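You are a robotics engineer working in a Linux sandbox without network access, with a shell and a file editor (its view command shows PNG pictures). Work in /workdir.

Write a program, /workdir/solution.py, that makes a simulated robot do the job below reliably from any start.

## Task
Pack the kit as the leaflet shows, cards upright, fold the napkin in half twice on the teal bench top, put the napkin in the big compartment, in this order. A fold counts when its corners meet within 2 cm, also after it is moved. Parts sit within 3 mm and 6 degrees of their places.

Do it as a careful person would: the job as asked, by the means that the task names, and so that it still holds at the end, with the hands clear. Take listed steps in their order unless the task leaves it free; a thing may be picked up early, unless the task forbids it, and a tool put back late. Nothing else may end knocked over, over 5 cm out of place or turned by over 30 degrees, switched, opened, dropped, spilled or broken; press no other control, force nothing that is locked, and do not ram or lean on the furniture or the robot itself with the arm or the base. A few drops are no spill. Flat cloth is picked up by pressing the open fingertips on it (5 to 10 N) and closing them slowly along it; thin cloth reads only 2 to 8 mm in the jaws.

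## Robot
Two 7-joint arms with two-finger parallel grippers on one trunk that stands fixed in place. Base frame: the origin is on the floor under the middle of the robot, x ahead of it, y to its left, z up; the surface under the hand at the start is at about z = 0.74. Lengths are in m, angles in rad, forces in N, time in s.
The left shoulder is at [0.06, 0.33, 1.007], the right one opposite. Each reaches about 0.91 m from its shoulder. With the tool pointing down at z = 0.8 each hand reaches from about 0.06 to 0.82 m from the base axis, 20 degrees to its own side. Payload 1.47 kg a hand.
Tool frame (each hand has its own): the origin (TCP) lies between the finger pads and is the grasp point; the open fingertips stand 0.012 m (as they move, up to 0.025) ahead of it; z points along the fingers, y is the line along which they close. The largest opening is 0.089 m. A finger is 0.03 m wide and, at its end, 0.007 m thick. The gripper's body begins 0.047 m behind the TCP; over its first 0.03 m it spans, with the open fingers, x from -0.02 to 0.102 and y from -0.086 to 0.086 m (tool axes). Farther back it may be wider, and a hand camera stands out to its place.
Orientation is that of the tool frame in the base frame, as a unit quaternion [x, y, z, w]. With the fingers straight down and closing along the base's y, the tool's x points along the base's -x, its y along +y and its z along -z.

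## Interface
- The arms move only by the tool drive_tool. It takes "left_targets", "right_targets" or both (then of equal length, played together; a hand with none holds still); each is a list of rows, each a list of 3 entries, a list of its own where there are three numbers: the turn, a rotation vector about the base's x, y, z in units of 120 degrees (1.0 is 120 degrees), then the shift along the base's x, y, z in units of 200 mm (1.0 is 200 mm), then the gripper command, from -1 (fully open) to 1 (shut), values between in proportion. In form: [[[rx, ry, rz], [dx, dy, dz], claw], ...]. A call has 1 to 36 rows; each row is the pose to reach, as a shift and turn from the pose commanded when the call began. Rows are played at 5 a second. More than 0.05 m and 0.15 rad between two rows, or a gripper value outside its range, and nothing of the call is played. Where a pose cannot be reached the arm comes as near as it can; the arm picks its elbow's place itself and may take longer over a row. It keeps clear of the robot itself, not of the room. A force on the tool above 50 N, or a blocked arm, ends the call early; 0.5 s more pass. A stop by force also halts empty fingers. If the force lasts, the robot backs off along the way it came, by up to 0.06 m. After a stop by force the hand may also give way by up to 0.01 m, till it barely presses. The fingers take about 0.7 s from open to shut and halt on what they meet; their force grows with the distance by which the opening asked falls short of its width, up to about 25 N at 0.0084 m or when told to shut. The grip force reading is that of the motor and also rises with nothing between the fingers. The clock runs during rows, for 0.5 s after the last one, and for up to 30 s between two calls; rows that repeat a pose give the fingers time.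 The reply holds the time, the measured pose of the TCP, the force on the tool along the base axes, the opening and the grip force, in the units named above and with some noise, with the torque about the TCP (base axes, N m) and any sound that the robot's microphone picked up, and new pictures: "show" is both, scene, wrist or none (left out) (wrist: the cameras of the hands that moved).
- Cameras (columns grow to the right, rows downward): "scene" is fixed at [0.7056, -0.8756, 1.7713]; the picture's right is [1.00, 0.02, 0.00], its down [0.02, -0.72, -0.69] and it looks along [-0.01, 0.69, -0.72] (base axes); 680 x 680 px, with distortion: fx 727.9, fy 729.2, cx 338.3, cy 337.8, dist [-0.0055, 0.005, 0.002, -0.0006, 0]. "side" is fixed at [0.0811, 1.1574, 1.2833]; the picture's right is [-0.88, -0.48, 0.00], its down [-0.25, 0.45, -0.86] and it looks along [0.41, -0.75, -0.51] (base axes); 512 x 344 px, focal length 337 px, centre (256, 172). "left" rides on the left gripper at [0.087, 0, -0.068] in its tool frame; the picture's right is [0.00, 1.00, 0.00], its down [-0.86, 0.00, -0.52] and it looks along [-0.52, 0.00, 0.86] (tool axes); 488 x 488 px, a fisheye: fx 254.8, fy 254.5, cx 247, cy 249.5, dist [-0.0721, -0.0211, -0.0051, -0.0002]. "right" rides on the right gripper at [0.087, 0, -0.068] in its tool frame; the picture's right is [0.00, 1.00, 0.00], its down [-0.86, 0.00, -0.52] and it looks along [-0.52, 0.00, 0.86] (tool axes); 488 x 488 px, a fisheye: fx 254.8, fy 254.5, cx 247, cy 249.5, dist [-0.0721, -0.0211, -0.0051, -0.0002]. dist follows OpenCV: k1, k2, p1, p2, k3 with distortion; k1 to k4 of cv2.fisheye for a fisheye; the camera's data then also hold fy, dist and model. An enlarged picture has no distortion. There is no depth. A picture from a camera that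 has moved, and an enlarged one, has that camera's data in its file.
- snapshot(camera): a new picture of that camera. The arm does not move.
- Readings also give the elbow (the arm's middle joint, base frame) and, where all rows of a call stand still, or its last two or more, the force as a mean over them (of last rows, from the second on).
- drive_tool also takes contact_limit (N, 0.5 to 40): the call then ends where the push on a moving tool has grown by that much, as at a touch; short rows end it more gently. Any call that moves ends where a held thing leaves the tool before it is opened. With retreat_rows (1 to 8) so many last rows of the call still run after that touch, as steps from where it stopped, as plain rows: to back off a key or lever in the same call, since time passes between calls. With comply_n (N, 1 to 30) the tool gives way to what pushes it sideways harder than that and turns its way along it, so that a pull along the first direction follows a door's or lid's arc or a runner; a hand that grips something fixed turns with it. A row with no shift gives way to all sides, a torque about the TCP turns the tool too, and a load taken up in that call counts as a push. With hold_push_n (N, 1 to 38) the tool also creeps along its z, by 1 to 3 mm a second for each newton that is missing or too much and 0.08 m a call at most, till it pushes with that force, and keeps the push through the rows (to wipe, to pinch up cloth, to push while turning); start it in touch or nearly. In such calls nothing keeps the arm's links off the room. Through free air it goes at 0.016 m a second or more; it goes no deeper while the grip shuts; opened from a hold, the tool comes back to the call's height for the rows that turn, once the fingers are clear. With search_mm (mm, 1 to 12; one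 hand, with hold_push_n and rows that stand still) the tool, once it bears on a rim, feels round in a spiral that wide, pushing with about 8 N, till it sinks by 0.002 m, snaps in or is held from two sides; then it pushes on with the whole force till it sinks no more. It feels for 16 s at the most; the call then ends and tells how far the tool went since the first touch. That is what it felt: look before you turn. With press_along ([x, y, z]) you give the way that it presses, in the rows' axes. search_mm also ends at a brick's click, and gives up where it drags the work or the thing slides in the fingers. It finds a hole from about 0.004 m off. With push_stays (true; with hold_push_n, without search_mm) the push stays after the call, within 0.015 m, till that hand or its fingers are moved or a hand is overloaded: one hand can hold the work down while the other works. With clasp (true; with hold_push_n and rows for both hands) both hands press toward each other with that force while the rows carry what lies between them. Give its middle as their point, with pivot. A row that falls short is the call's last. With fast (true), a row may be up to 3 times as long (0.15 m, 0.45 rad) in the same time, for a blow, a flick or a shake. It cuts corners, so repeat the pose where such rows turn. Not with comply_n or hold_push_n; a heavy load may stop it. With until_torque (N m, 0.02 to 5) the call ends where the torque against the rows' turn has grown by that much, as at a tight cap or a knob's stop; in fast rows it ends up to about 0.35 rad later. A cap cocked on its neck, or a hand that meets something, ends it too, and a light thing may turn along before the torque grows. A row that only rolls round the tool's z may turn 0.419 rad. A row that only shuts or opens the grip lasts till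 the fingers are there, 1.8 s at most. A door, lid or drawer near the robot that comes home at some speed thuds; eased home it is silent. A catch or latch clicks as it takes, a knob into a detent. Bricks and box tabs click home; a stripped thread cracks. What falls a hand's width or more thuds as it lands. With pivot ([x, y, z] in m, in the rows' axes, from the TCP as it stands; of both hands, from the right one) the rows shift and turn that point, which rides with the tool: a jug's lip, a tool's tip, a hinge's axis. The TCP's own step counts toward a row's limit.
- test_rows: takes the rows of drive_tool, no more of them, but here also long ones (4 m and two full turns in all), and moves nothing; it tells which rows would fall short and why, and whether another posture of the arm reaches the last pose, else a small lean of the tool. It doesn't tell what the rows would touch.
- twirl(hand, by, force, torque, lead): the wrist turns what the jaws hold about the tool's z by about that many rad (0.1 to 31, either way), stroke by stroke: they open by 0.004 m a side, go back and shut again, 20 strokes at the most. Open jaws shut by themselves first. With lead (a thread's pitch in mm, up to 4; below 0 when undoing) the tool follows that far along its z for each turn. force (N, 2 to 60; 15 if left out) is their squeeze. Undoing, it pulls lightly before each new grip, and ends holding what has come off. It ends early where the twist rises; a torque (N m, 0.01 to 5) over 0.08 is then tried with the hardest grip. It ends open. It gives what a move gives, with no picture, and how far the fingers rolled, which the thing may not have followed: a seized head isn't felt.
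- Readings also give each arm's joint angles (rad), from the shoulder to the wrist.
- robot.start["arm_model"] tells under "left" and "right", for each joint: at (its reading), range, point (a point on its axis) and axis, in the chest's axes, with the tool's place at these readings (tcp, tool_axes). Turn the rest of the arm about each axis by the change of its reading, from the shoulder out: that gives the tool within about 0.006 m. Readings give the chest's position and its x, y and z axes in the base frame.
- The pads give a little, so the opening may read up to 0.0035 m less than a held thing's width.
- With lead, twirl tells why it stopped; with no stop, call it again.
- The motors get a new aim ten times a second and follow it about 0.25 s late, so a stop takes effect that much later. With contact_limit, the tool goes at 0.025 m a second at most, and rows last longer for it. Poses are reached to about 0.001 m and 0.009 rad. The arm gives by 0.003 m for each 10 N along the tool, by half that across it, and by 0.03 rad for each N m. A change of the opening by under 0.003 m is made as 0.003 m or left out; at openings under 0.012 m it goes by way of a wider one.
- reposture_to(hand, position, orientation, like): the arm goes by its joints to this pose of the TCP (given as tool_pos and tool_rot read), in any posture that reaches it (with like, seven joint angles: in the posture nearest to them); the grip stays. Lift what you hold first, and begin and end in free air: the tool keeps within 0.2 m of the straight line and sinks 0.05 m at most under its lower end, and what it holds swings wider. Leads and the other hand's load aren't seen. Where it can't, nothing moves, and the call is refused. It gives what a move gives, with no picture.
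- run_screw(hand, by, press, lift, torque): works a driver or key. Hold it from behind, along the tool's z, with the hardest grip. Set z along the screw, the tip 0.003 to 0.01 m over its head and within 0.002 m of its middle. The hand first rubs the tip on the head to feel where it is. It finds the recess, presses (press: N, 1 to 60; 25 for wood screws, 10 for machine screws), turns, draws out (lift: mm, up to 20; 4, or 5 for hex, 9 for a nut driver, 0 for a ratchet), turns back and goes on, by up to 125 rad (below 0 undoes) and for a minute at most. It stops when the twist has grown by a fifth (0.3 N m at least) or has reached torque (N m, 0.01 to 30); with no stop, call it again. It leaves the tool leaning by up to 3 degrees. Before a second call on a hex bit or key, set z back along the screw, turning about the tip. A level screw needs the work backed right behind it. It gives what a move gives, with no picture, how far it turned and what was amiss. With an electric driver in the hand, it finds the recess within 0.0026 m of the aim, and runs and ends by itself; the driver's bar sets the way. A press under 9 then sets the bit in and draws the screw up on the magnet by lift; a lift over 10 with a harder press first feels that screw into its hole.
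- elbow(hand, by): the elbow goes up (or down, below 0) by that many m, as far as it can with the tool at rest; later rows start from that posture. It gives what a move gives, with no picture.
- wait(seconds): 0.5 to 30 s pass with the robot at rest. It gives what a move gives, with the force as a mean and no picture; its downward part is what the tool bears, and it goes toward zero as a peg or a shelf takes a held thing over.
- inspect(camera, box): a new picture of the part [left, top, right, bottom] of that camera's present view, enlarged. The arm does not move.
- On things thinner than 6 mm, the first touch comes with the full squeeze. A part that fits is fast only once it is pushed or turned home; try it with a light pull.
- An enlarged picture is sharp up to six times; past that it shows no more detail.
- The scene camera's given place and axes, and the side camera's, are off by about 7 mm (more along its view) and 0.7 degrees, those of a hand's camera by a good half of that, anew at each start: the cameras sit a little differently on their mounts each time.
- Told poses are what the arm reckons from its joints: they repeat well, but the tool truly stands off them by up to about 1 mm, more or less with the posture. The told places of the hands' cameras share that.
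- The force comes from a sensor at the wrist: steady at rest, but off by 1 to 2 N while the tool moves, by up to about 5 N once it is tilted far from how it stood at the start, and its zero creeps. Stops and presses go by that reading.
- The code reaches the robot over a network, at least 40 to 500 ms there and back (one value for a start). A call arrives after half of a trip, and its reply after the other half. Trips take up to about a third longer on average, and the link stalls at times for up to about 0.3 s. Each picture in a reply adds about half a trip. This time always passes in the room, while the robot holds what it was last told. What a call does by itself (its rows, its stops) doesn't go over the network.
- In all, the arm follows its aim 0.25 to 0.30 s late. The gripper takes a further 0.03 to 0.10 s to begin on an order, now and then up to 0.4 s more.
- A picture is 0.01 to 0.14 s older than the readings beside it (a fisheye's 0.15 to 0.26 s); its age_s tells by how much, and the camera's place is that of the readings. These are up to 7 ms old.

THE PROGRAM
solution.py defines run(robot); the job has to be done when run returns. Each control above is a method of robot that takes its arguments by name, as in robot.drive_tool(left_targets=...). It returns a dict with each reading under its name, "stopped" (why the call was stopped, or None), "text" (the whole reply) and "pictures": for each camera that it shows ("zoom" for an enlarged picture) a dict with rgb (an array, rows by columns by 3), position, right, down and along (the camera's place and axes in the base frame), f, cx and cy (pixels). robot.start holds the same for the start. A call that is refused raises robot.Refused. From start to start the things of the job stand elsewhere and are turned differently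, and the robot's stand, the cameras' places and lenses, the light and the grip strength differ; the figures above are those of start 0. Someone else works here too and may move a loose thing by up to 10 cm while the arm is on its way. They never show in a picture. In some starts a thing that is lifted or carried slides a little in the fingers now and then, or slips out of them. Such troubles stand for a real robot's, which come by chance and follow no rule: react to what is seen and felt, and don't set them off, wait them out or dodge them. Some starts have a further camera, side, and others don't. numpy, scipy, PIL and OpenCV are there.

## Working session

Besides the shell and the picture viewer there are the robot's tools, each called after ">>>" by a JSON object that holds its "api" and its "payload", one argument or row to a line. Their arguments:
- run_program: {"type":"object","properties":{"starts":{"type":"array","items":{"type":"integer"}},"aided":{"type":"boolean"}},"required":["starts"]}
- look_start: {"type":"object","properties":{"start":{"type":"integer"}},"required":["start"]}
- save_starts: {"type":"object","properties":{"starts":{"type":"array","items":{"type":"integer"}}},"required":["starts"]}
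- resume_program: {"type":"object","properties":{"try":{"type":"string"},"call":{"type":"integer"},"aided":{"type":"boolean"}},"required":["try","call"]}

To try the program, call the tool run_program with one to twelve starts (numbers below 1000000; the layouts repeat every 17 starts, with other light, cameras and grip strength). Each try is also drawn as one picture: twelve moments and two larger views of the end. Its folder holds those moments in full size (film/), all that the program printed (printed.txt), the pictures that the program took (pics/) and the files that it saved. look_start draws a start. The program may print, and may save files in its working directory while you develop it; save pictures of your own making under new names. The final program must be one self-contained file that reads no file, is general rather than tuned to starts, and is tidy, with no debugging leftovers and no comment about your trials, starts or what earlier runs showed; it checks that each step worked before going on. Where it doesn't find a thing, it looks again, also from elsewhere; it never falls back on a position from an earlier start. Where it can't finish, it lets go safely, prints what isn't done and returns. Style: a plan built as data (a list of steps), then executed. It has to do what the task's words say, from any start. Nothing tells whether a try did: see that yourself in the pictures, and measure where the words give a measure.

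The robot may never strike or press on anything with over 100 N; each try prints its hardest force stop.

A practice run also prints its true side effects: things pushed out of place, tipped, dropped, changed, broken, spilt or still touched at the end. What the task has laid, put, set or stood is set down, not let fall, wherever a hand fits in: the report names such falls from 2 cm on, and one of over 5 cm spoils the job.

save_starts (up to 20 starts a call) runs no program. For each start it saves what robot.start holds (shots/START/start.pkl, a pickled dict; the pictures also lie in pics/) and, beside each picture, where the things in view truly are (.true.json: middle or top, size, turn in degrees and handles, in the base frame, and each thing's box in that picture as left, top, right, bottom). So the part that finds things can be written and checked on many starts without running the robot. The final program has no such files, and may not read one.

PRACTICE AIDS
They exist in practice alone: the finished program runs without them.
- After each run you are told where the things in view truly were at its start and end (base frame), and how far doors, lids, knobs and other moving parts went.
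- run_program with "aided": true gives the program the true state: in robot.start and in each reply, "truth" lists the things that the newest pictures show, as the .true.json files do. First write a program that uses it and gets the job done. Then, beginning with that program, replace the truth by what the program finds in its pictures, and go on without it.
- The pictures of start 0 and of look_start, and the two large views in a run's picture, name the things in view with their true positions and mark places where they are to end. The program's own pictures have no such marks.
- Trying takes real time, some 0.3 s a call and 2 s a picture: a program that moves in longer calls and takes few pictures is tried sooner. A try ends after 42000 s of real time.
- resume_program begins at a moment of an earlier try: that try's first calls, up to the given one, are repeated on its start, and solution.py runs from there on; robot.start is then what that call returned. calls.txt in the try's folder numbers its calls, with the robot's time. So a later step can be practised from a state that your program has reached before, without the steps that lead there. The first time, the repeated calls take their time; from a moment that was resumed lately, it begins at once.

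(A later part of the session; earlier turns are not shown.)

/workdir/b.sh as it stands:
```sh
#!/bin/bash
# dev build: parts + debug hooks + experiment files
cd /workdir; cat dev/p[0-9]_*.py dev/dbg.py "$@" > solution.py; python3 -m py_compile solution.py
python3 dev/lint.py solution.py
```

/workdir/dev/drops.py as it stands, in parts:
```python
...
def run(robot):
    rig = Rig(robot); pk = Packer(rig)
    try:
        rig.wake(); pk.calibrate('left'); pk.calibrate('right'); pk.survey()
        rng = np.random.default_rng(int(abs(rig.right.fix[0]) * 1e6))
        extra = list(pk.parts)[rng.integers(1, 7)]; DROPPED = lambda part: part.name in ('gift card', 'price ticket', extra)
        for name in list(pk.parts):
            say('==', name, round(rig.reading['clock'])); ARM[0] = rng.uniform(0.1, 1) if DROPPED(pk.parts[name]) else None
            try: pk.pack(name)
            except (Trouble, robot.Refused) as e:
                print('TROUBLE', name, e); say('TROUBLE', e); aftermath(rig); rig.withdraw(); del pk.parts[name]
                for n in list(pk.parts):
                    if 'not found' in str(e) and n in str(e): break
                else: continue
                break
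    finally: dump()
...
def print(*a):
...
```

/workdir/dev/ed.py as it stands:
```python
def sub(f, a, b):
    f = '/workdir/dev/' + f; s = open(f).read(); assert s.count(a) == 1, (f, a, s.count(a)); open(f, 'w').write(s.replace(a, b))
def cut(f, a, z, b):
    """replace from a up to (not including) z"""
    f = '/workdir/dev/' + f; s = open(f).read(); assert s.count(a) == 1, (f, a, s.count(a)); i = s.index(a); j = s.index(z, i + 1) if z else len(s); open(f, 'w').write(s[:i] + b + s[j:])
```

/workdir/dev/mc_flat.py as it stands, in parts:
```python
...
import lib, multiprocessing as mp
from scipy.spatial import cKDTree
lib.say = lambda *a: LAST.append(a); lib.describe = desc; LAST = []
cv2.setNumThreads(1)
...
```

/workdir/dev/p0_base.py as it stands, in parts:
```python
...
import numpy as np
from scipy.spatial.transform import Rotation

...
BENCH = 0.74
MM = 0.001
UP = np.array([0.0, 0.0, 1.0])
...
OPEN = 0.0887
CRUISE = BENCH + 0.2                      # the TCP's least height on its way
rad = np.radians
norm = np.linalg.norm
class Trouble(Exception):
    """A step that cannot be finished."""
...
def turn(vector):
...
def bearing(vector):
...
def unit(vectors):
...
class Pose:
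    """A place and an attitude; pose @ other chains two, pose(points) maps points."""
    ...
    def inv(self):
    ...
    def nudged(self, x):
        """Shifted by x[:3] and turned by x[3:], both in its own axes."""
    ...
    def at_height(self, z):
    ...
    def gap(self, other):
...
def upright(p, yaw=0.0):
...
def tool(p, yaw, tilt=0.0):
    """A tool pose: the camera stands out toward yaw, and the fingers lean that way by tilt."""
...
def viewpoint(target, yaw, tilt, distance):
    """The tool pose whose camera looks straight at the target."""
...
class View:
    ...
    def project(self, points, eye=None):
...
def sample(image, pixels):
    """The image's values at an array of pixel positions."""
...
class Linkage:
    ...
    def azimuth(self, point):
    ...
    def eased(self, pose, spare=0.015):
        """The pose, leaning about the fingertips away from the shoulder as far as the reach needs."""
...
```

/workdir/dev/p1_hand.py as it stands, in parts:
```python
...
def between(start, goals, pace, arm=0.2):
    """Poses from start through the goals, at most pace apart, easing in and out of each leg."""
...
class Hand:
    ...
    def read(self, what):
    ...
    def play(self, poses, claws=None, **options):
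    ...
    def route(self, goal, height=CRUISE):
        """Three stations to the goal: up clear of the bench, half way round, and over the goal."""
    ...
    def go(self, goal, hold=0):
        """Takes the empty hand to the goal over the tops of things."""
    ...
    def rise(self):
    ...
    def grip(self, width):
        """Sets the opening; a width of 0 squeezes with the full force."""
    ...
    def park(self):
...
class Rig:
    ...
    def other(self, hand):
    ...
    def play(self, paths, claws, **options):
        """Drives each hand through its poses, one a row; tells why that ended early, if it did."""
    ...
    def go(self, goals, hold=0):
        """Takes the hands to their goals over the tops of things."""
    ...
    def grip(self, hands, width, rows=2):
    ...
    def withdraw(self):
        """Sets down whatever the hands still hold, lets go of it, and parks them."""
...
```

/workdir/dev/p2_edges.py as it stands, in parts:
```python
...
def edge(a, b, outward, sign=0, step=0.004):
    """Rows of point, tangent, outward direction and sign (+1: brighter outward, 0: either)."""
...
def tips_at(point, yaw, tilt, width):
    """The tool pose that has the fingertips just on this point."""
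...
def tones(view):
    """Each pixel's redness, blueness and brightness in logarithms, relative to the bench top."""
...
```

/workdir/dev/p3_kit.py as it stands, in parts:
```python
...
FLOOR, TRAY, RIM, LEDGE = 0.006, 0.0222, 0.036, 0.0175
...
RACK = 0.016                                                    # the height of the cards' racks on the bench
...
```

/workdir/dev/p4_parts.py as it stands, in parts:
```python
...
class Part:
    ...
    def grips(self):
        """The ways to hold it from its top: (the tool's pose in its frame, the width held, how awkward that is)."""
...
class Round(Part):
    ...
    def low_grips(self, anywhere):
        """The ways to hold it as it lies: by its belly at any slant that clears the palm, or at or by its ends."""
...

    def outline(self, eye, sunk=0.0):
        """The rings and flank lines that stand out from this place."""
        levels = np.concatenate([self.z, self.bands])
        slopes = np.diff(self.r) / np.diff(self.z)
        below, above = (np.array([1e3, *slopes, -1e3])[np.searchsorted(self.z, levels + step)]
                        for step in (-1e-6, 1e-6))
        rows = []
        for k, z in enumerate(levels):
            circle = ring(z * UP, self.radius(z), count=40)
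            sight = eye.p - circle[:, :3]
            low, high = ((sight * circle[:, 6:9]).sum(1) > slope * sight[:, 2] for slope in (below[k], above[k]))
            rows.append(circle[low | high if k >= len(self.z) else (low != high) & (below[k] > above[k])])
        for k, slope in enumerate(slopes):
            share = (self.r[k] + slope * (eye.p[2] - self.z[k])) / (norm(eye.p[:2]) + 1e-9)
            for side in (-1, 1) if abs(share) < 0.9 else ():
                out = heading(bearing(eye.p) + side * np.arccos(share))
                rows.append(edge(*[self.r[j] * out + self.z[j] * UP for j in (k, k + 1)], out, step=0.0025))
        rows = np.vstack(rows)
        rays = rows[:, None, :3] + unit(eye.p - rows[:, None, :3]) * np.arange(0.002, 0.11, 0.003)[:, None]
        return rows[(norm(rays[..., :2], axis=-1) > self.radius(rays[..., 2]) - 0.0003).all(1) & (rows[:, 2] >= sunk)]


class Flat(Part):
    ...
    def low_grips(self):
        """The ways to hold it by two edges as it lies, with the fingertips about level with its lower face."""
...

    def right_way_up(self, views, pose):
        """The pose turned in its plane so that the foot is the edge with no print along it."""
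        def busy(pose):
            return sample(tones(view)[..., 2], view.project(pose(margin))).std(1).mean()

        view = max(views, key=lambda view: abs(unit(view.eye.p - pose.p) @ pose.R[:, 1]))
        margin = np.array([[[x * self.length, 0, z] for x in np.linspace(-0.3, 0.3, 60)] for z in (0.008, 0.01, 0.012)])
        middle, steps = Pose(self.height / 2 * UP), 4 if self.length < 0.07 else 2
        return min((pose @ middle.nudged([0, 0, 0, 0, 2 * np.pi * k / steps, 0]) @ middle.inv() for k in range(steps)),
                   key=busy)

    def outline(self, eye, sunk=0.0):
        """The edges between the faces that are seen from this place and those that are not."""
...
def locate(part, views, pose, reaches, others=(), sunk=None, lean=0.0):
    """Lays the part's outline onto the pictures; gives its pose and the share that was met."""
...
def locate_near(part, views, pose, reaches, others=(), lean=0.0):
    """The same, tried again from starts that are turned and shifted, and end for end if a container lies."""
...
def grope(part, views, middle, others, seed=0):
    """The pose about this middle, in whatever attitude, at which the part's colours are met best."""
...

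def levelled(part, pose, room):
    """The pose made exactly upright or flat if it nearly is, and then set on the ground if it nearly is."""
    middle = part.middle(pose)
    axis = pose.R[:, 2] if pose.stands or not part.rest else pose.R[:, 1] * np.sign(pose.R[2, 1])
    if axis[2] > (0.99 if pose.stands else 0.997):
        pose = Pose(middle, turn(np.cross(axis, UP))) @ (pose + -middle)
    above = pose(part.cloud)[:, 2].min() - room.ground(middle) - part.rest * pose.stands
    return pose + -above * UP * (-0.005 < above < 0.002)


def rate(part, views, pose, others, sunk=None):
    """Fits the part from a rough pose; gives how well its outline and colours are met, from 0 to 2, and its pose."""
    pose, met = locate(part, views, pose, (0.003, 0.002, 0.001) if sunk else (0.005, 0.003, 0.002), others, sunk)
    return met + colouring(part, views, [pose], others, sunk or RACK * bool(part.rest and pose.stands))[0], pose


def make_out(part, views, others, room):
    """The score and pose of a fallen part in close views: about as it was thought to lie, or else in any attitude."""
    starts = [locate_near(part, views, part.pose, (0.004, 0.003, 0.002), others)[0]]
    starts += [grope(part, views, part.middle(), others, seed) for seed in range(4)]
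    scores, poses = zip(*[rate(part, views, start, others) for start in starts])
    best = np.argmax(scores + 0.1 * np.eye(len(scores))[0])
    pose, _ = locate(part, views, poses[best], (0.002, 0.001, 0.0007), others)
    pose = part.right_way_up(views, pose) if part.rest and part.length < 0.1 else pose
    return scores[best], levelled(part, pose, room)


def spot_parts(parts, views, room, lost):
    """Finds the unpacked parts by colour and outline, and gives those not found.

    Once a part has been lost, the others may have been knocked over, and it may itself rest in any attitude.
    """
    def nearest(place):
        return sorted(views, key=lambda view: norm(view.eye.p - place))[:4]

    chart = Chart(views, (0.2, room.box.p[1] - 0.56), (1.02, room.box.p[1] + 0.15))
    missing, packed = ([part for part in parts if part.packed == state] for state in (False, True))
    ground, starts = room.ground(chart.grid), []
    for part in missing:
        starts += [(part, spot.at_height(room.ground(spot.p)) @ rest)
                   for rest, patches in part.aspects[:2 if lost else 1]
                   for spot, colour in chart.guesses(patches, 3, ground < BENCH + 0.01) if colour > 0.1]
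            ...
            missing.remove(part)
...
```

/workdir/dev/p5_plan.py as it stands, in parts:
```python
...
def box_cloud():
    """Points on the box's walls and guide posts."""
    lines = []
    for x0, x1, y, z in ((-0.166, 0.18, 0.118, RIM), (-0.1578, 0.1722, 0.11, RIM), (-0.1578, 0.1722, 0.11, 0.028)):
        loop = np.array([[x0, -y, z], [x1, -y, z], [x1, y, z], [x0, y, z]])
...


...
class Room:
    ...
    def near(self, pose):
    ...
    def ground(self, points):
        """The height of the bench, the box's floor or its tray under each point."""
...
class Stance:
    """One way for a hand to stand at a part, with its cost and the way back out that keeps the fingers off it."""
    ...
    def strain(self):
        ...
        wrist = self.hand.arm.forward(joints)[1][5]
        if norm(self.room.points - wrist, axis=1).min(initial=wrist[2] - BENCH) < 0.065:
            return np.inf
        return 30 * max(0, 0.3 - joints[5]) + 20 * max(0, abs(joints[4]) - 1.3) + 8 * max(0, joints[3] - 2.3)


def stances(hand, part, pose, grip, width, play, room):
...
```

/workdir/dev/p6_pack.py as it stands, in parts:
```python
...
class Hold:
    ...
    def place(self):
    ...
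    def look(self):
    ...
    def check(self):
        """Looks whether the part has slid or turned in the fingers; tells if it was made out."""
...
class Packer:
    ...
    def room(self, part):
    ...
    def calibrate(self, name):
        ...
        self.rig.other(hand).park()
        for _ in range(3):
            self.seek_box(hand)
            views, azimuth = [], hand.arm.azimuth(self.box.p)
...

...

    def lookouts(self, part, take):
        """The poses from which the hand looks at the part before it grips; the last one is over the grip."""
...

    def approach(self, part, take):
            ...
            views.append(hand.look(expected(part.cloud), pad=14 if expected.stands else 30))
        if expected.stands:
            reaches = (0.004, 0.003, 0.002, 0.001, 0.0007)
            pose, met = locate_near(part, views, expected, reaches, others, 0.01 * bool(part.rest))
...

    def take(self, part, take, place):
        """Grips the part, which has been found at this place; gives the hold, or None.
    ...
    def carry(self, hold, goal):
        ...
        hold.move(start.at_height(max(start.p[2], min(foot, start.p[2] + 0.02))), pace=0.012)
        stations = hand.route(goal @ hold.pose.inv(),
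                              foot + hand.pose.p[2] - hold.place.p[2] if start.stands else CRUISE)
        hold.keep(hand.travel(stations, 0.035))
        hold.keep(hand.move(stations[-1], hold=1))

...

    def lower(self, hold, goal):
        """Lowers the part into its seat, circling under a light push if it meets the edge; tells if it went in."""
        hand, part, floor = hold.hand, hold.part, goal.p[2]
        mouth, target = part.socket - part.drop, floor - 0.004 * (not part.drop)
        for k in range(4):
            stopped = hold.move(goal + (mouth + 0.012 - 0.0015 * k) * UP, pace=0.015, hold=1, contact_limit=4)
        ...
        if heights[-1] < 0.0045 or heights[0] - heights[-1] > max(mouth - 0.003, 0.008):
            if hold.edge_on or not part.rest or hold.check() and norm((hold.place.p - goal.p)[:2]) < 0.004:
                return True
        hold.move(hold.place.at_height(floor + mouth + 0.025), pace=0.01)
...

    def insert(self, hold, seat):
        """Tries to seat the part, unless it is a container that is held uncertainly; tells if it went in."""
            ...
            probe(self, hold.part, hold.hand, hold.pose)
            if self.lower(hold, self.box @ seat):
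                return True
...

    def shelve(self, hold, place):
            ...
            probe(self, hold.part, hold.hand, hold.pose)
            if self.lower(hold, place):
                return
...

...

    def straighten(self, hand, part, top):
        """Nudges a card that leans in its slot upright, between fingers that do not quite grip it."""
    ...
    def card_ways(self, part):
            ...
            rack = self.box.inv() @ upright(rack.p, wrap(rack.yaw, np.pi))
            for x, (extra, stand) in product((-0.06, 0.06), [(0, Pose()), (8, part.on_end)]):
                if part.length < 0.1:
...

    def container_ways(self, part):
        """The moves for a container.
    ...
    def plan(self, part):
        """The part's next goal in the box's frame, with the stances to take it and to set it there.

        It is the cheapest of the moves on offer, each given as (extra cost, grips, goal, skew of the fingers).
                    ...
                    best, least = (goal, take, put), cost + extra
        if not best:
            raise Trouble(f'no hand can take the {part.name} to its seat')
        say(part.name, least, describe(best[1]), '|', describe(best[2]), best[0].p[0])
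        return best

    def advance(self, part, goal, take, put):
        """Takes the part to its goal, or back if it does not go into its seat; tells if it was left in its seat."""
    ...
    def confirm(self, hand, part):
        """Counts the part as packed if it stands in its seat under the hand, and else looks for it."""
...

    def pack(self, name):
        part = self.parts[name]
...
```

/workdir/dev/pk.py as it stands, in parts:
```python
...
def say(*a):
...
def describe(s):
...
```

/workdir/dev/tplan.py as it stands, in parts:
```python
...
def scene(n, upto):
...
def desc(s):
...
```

```bash
cd /workdir/dev && python3 - <<'E'
from ed import *
sub('p0_base.py', "from scipy.spatial.transform", "from scipy.spatial import cKDTree\nfrom scipy.spatial.transform")
f = 'p5_plan.py'
sub(f, '''    """Points on the box's walls and guide posts."""
    lines = []
''', '''    """Points on the box's ledge, walls and guide posts."""
    lines = [edge([-0.18, -0.088, LEDGE], [-0.18, 0.088, LEDGE], UP)[:, :3]]
''')
sub(f, '''        if norm(self.room.points - wrist, axis=1).min(initial=wrist[2] - BENCH) < 0.065:
            return np.inf
''', '''        if norm(self.room.points - wrist, axis=1).min(initial=wrist[2] - BENCH) < 0.065:
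            return np.inf
        if norm(wrist - self.hand.rig.other(self.hand).arm.shoulder) < 0.25:
            return np.inf
''')
open(f, 'a').write('''

def slides(part, room):
    """The shifts by which the part can slide without running into anything, those that give it most room first."""
    points, things, options = part.pose(part.cloud), cKDTree(room.points[:, :2]), []
    offsets = room.near(part.pose).points - points[:, None]
    offsets = offsets[offsets[..., 2] > 0.003]
    for way in map(heading, room.box.yaw + rad(np.arange(0, 360, 15))):
        ahead = offsets[abs(offsets @ np.cross(UP, way)) < 0.001] @ way
        for length in np.arange(0.02, ahead[ahead > 0.003].min(initial=0.3), 0.02):
            clear = things.query((points + length * way)[:, :2])[0].min()
            remote = norm((part.middle() + length * way)[:2] - [0.55, room.box.p[1] - 0.15])
            options.append((0.03 * length + 0.15 * max(remote - 0.22, 0) - min(clear, 0.03), length * way))
    return [shift for _, shift in sorted(options, key=lambda option: option[0])]


def choose_slide(hands, part, room):
    """The stance that has both fingertips on top of the part, and the shift by which they slide it clear."""
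    points, width = part.pose(part.cloud), 0.4 * part.girth
    top = (points if part.rest else points[points[:, 2] > points[:, 2].max() - 0.002]).mean(0)
    for shift in slides(part, room)[:30]:
        best, least = None, np.inf
        for hand, angle in product(hands, rad(np.arange(0, 360, 30))):
            press = tips_at(top, bearing(part.pose.R[:, 2]) + angle, 0, width)
            press = hand.arm.eased(hand.arm.eased(press + shift) + -shift)
            path = [Stance(hand, Pose(share * shift), press, width, 0.002, room) for share in np.linspace(0, 1, 6)]
            cost = max(stance.cost for stance in path) + 10 * abs(np.sin(angle))
            if cost < least and cost + path[0].strain + path[-1].strain < least:
                best, least = path[0], cost + path[0].strain + path[-1].strain
        if best:
            return best, shift
    raise Trouble(f'no hand can take the {part.name} to its seat')
''')
f = 'p4_parts.py'
cut(f, "    def right_way_up", "    def outline(self, eye, sunk=0.0):\n        \"\"\"The edges between", '''    def right_way_up(self, views, pose):
        """The pose turned in its plane so that a card's foot is its blank edge, and a board's the lower or farther."""
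        def busy(pose):
            return sample(tones(view)[..., 2], view.project(pose(margin))).std(1).mean()

        view = max(views, key=lambda view: abs(unit(view.eye.p - pose.p) @ pose.R[:, 1]))
        margin = np.array([[[x * self.length, 0, z] for x in np.linspace(-0.3, 0.3, 60)] for z in (0.008, 0.01, 0.012)])
        middle, steps = Pose(self.height / 2 * UP), 4 if self.length < 0.07 else 2
        return min((pose @ middle.nudged([0, 0, 0, 0, 2 * np.pi * k / steps, 0]) @ middle.inv() for k in range(steps)),
                   key=busy if self.length < 0.1 else lambda pose: pose.R[:, 2] @ [0.3, 0, -1])

''')
cut(f, "def levelled(", "def rate(", '''def levelled(part, pose, room, within=0.08):
    """The pose made upright, or a card's flat, if it is within that angle; and set on the ground if it nearly is."""
    middle = part.middle(pose)
    axis = pose.R[:, 2] if pose.stands or not part.rest else pose.R[:, 1] * np.sign(pose.R[2, 1])
    if pose.stands or axis[2] > np.cos(within):
        pose = Pose(middle, turn(np.cross(axis, UP))) @ (pose + -middle)
    above = pose(part.cloud)[:, 2].min() - room.ground(middle) - part.rest * pose.stands
    return pose + -above * UP * (-0.005 < above < 0.002)


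''')
cut(f, "def make_out(", "def spot_parts", '''def make_out(part, views, others, room):
    """The score and pose of a fallen part in close views; as it was thought to lie, or flat, unless it clearly isn't."""
    starts = [locate_near(part, views, part.pose, (0.004, 0.003, 0.002), others)[0]]
    starts += [grope(part, views, part.middle(), others, seed) for seed in range(4)]
    starts += [levelled(part, start, room, 0.5) for start in starts if part.rest]
    scores, poses = zip(*[rate(part, views, start, others) for start in starts])
    best = np.argmax(scores + 0.1 * np.eye(len(scores))[0] + [0.15 * (abs(pose.R[2, 1]) > 0.995) for pose in poses])
    pose, _ = locate(part, views, poses[best], (0.002, 0.001, 0.0007), others)
    return scores[best], levelled(part, part.right_way_up(views, pose) if part.rest else pose, room)


''')
sub(f, "    ground, starts = room.ground(chart.grid), []\n", "    ground, starts = room.ground(chart.grid), [(part, part.pose) for part in missing if part.pose]\n")
f = 'p6_pack.py'
cut(f, "    def lookouts(", "        if expected.stands:\n            reaches", '''    def lookouts(self, hand, part, take):
        """The poses from which the hand looks at the part; the last one is over the grip, if that is known."""
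        arm, poses = hand.arm, []
        if not (take and part.pose.stands):
            poses = [viewpoint(part.middle(), arm.azimuth(part.pose.p) + swing, rad(5), 0.28)
                     for swing in ((-0.8, 0.8) if take else (-0.8, 0, 0.8))]
        elif take.width < 0.01:
            aside = part.pose.R[:, 1] * np.sign(part.pose.R[:, 1] @ (arm.shoulder - part.pose.p))
            poses = [(take.tool + 0.12 * aside).at_height(CRUISE)]
        return list(map(arm.eased, poses)) + ([arm.eased(take.tool + 0.06 * take.back, 0.005)] if take else [])

    def approach(self, part, take=None):
        """Takes a hand over the part and looks at it closely; tells if it is where it was expected."""
        hand, expected, others, views = take.hand if take else self.rig.right, part.pose, self.others(part), []
        self.rig.other(hand).park()
        hand.grip(take.opening + 0.03 if take else OPEN)
        for station in self.lookouts(hand, part, take):
            dev_stopped = hand.go(station, hold=3)
            views.append(hand.look(expected(part.cloud), pad=14 if expected.stands else 30))
''')
sub(f, '''        stations = hand.route(goal @ hold.pose.inv(),
                              foot + hand.pose.p[2] - hold.place.p[2] if start.stands else CRUISE)
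''', '''        height = max(CRUISE, foot + norm(hold.pose(hold.part.cloud), axis=1).max())
        stations = hand.route(goal @ hold.pose.inv(), foot + (hand.pose.p - hold.place.p)[2] if start.stands else height)
''')
sub(f, '''    def lower(self, hold, goal):
        """Lowers the part into its seat, circling under a light push if it meets the edge; tells if it went in."""
''', '''    def lower(self, hold, goal, mouth):
        """Lowers the part into a seat so deep, circling under a light push if it meets the edge; tells if it is in."""
''')
sub(f, "        mouth, target = part.socket - part.drop, floor - 0.004 * (not part.drop)\n", "        target = floor - 0.004 * (not part.drop)\n")
sub(f, "self.lower(hold, self.box @ seat):", "self.lower(hold, self.box @ seat, hold.part.socket - hold.part.drop):")
sub(f, '''        for _ in range(3):
            if not hold.edge_on:''', '''        for aside in (0, 0.003, -0.003, 0.006, -0.006):
            if not hold.edge_on:''')
sub(f, "self.lower(hold, place):", "self.lower(hold, place + aside * place.R[:, 1], RACK - hold.part.rest):")
sub(f, '''            if hold.edge_on or not part.rest or hold.check() and norm((hold.place.p - goal.p)[:2]) < 0.004:
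''', '''            by_edges = part.rest and goal.stands and not hold.edge_on
            if not by_edges or hold.check() and norm((hold.place.p - goal.p)[:2]) < 0.004:
''')
sub(f, '''    def straighten(''', '''    def shove(self, part):
        """Slides a part that cannot be gripped where it is to a freer place, under two pressing fingertips."""
        press, shift = choose_slide(self.rig.hands, part, self.room(part))
        hand = press.hand
        say(' shove', shift * 1000, describe(press))
        self.rig.other(hand).park()
        hand.grip(press.width)
        hand.go(press.tool + 0.03 * UP)
        if hand.move(press.tool + -0.015 * UP, pace=0.005, contact_limit=2):
            path = between(hand.pose, [hand.pose + shift], 0.005)
            dev_stopped = hand.play([hand.pose] * 4 + path, hold_push_n=4, press_along=[0, 0, -1])
            say('  shoved', dev_stopped, (hand.pose.p - press.tool.p) * 1000)
            part.pose += shift
        hand.rise()
        self.approach(part)

    def straighten(''')
sub(f, '''        if not best:
            raise Trouble(f'no hand can take the {part.name} to its seat')
        say(part.name, least, describe(best[1]), '|', describe(best[2]), best[0].p[0])
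''', '''        say(part.name, least, *([describe(best[1]), '|', describe(best[2]), best[0].p[0]] if best else []))
''')
sub(f, '''with the stances to take it and to set it there.
''', '''with the stances to take it and to set it there; or None.
''')
cut(f, "    def pack(", None, '''    def attempt(self, part, goal, take, put):
        try:
            if not self.advance(part, goal, take, put):
                return
        except Slipped as slipped:
            print(f'Looking again: {slipped}.')
            take.hand.rise()
        self.confirm(take.hand, part)

    def pack(self, name):
        part = self.parts[name]
        for _ in range(16):
            move = self.plan(part)
            if move:
                self.attempt(part, *move)
            elif self.approach(part):
                self.shove(part)
            if part.packed:
                return
        raise Trouble(f'the {name} cannot be packed')
''')
sub('drops.py', "rig.withdraw(); del pk.parts[name]", "rig.withdraw(); pk.parts[name].packed = False")
E
cat > mc_shove.py <<'E'
import sys; sys.path.insert(0,'/workdir/dev')
from tplan import *
import lib, multiprocessing as mp
lib.say = lambda *a: LAST.append(a); lib.describe = desc; LAST = []
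cv2.setNumThreads(1)
C = [(0, 3, (52.7, -150.5, 18), 0, 0), (4, 9, (-207.5, 34.8, 10), 180, -16), (12, 9, (-209.3, 37.7, 1.5), 180, 0), (13, 10, (-121.6, -143, 2), 80, 0), (16, 9, (-125, 13.4, 7.5), 0, 0), (4, 7, (200, -20, 15), 90, 0), (2, 7, (200, -20, 15), 90, 0),
     (6, 5, (-142, -75, 21), 90, 0), (0, 9, (-140, 0, 30), 180, 55), (8, 0, (-20, -400, 3), 100, 0), (2, 0, (-50, 0, 9), 60, 0)]
def one(c):
    n, k, p, top, up = c; rig, pk = scene(n, k); part = list(pk.parts.values())[k]; t0 = time.time()
    part.pose = pk.box @ upright(np.array(p) * MM, rad(top - 90)) @ Pose(0 * UP, turn([rad(up - 90), 0, 0])) @ Pose(-part.height / 2 * UP); o = f'{n} {part.name[:4]}'
    for _ in range(4):
        m = pk.plan(part)
        if m:
            r = LAST[-1]; o += f' | {r[1]:.0f} {r[2].split(" j")[0]} > {r[4].split(" j")[0]}'
            if not part.rest or m[0].gap(part.seat)[0] < 0.02: break
            part.pose = m[2].pose; continue
        try: s, shift = choose_slide(rig.hands, part, pk.room(part))
        except Trouble: o += ' NONE'; break
        o += f' | shove {(shift[:2] * 1000).round()} {desc(s).split(" j")[0]}'; part.pose += shift
        if part.rest: part.pose = levelled(part, levelled(part, levelled(part, part.pose, pk.room(part), 1.5), pk.room(part), 1.5), pk.room(part), 1.5); part.pose += (pk.room(part).ground(part.middle()) + part.thickness / 2 - part.middle()[2]) * UP
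    return o + f' {time.time() - t0:.0f}s'
if __name__ == '__main__':
    with mp.Pool() as P: print('\n'.join(P.map(one, C if len(sys.argv) < 2 else [C[i] for i in eval(sys.argv[1])], 1)))
E
time OMP_NUM_THREADS=1 python3 mc_shove.py 2>&1 | tail -14;  awk 'length > 120 && !/say\(/ {print FILENAME": "FNR": "length}' p[0-9]_*.py
```

```text
0 vine | shove [19.  6.] r w14 sw-20 t0 r0 | shove [20.  0.] r w14 sw-20 t1 r-0 | shove [20.  0.] r w14 sw-20 t4 r-2 | shove [-20.  -0.] r w14 sw-19 t4 r-2 119s
4 gift | shove [-42. -42.] l w23 sw51 t0 r0 | 28 r w58 sw63 t-15 r0 > r w58 sw92 t75 r-0 | 24 r w3 sw0 t35 r-0 > r w3 sw62 t-55 r0 12s
12 gift | shove [-29. -52.] l w23 sw45 t0 r0 | 33 r w58 sw53 t-15 r0 > r w58 sw79 t75 r-0 | 4 l w3 sw52 t65 r-0 > l w3 sw-48 t-25 r0 8s
13 pric | shove [-33. -95.] l w20 sw-48 t0 r0 | 23 r w48 sw64 t-15 r-0 > r w48 sw88 t75 r-0 | 3 l w48 sw-31 t20 r0 > l w48 sw50 t20 r0 14s
16 gift | shove [40. -3.] r w23 sw-31 t0 r0 | 28 r w58 sw61 t-15 r0 > r w58 sw-94 t75 r0 | 5 l w3 sw53 t65 r-0 > l w3 sw-47 t-25 r0 10s
4 chil NONE 27s
2 chil | shove [32. 51.] l w12 sw22 t15 r5 | 19 l w66 sw17 t20 r-0 > l w66 sw29 t-10 r-0 61s
6 dill | shove [51. 32.] l w12 sw-38 t0 r0 | 4 r w30 sw64 t-25 r0 > r w30 sw-80 t65 r0 70s
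0 gift | shove [40.  1.] l w23 sw32 t0 r0 | 26 r w58 sw52 t-15 r-0 > r w58 sw70 t75 r-0 | 8 l w3 sw43 t75 r-0 > l w3 sw-60 t-15 r0 9s
8 divi NONE 1s
2 divi | shove [40. -1.] r w18 sw18 t0 r0 | shove [20. -1.] r w18 sw20 t0 r0 | shove [20. -1.] r w18 sw22 t0 r0 | shove [-19.   6.] r w18 sw23 t0 r0 6s
p4_parts.py: 274: 121
p6_pack.py: 231: 121
real	3m11.082s
user	5m19.270s
sys	0m11.476s
```

```bash
cd /workdir/dev && python3 - <<'E'
from ed import *
sub('p5_plan.py', "min(initial=0.3), 0.02)", "min(initial=0.35), 0.02)")
sub('p5_plan.py', "0.03 * length", "0.015 * length")
cut('p6_pack.py', "            for x, (extra, stand) in product", "    def container_ways", '''            for x, (extra, stand) in product((0.07, 0, -0.07), [(detour, Pose()), (detour + 8, part.on_end)]):
                if part.length < 0.1 or not stand.stands:
                    yield extra - 40 * x, [*part.grips(), *part.low_grips()], rack @ (stand + [x, 0, 0]), 0

''')
sub('p4_parts.py', "as it was thought to lie, or flat, unless it clearly isn't.", "in doubt it lies flat, or as it was thought to.")
sub('p6_pack.py', '''        height = max(CRUISE, foot + norm(hold.pose(hold.part.cloud), axis=1).max())
        stations = hand.route(goal @ hold.pose.inv(), foot + (hand.pose.p - hold.place.p)[2] if start.stands else height)
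''', '''        height = foot + hand.pose.p[2] - hold.place.p[2]
        if not start.stands:
            height = max(CRUISE, foot + norm(hold.pose(hold.part.cloud), axis=1).max())
        stations = hand.route(goal @ hold.pose.inv(), height)
''')
E
sed -i 's/(8, 0, (-20, -400, 3), 100, 0)/(8, 0, (-50, -150, 3), 88, 0)/' mc_shove.py; time OMP_NUM_THREADS=1 python3 mc_shove.py "[0,9,10]" 2>&1 | tail -14
```

```text
0 vine | shove [19.  6.] r w14 sw-20 t0 r0 | shove [-260.   -5.] r w14 sw-20 t0 r0 | 9 r w36 sw-27 t-15 r-10 > r w36 sw-87 t75 r0 67s
8 divi | shove [40.  1.] r w18 sw77 t0 r0 | shove [20.  0.] r w18 sw78 t0 r0 | shove [-20.  -0.] r w18 sw78 t0 r0 | shove [20.  0.] r w18 sw78 t0 r0 11s
2 divi | 23 r w46 sw-71 t-15 r-0 > r w46 sw71 t75 r-0 | 12 l w6 sw36 t60 r-0 > l w6 sw-66 t-30 r0 5s
real	1m7.957s
user	1m14.398s
sys	0m8.585s
```

```bash
cd /workdir && python3 - <<'E'
s = open('dev/drops.py').read()
s = s.replace("extra = list(pk.parts)[rng.integers(1, 7)]", "extra = list(pk.parts)[max(0, rng.integers(-5, 9))]").replace("uniform(0.1, 1)", "uniform(0.3, 0.95)")
open('dev/drops.py', 'w').write(s)
E
./b.sh dev/pk.py dev/full.py dev/drops.py; mkdir -p bak/d103 && cp dev/p[0-9]_*.py bak/d103/
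```

```text
(no output)
```

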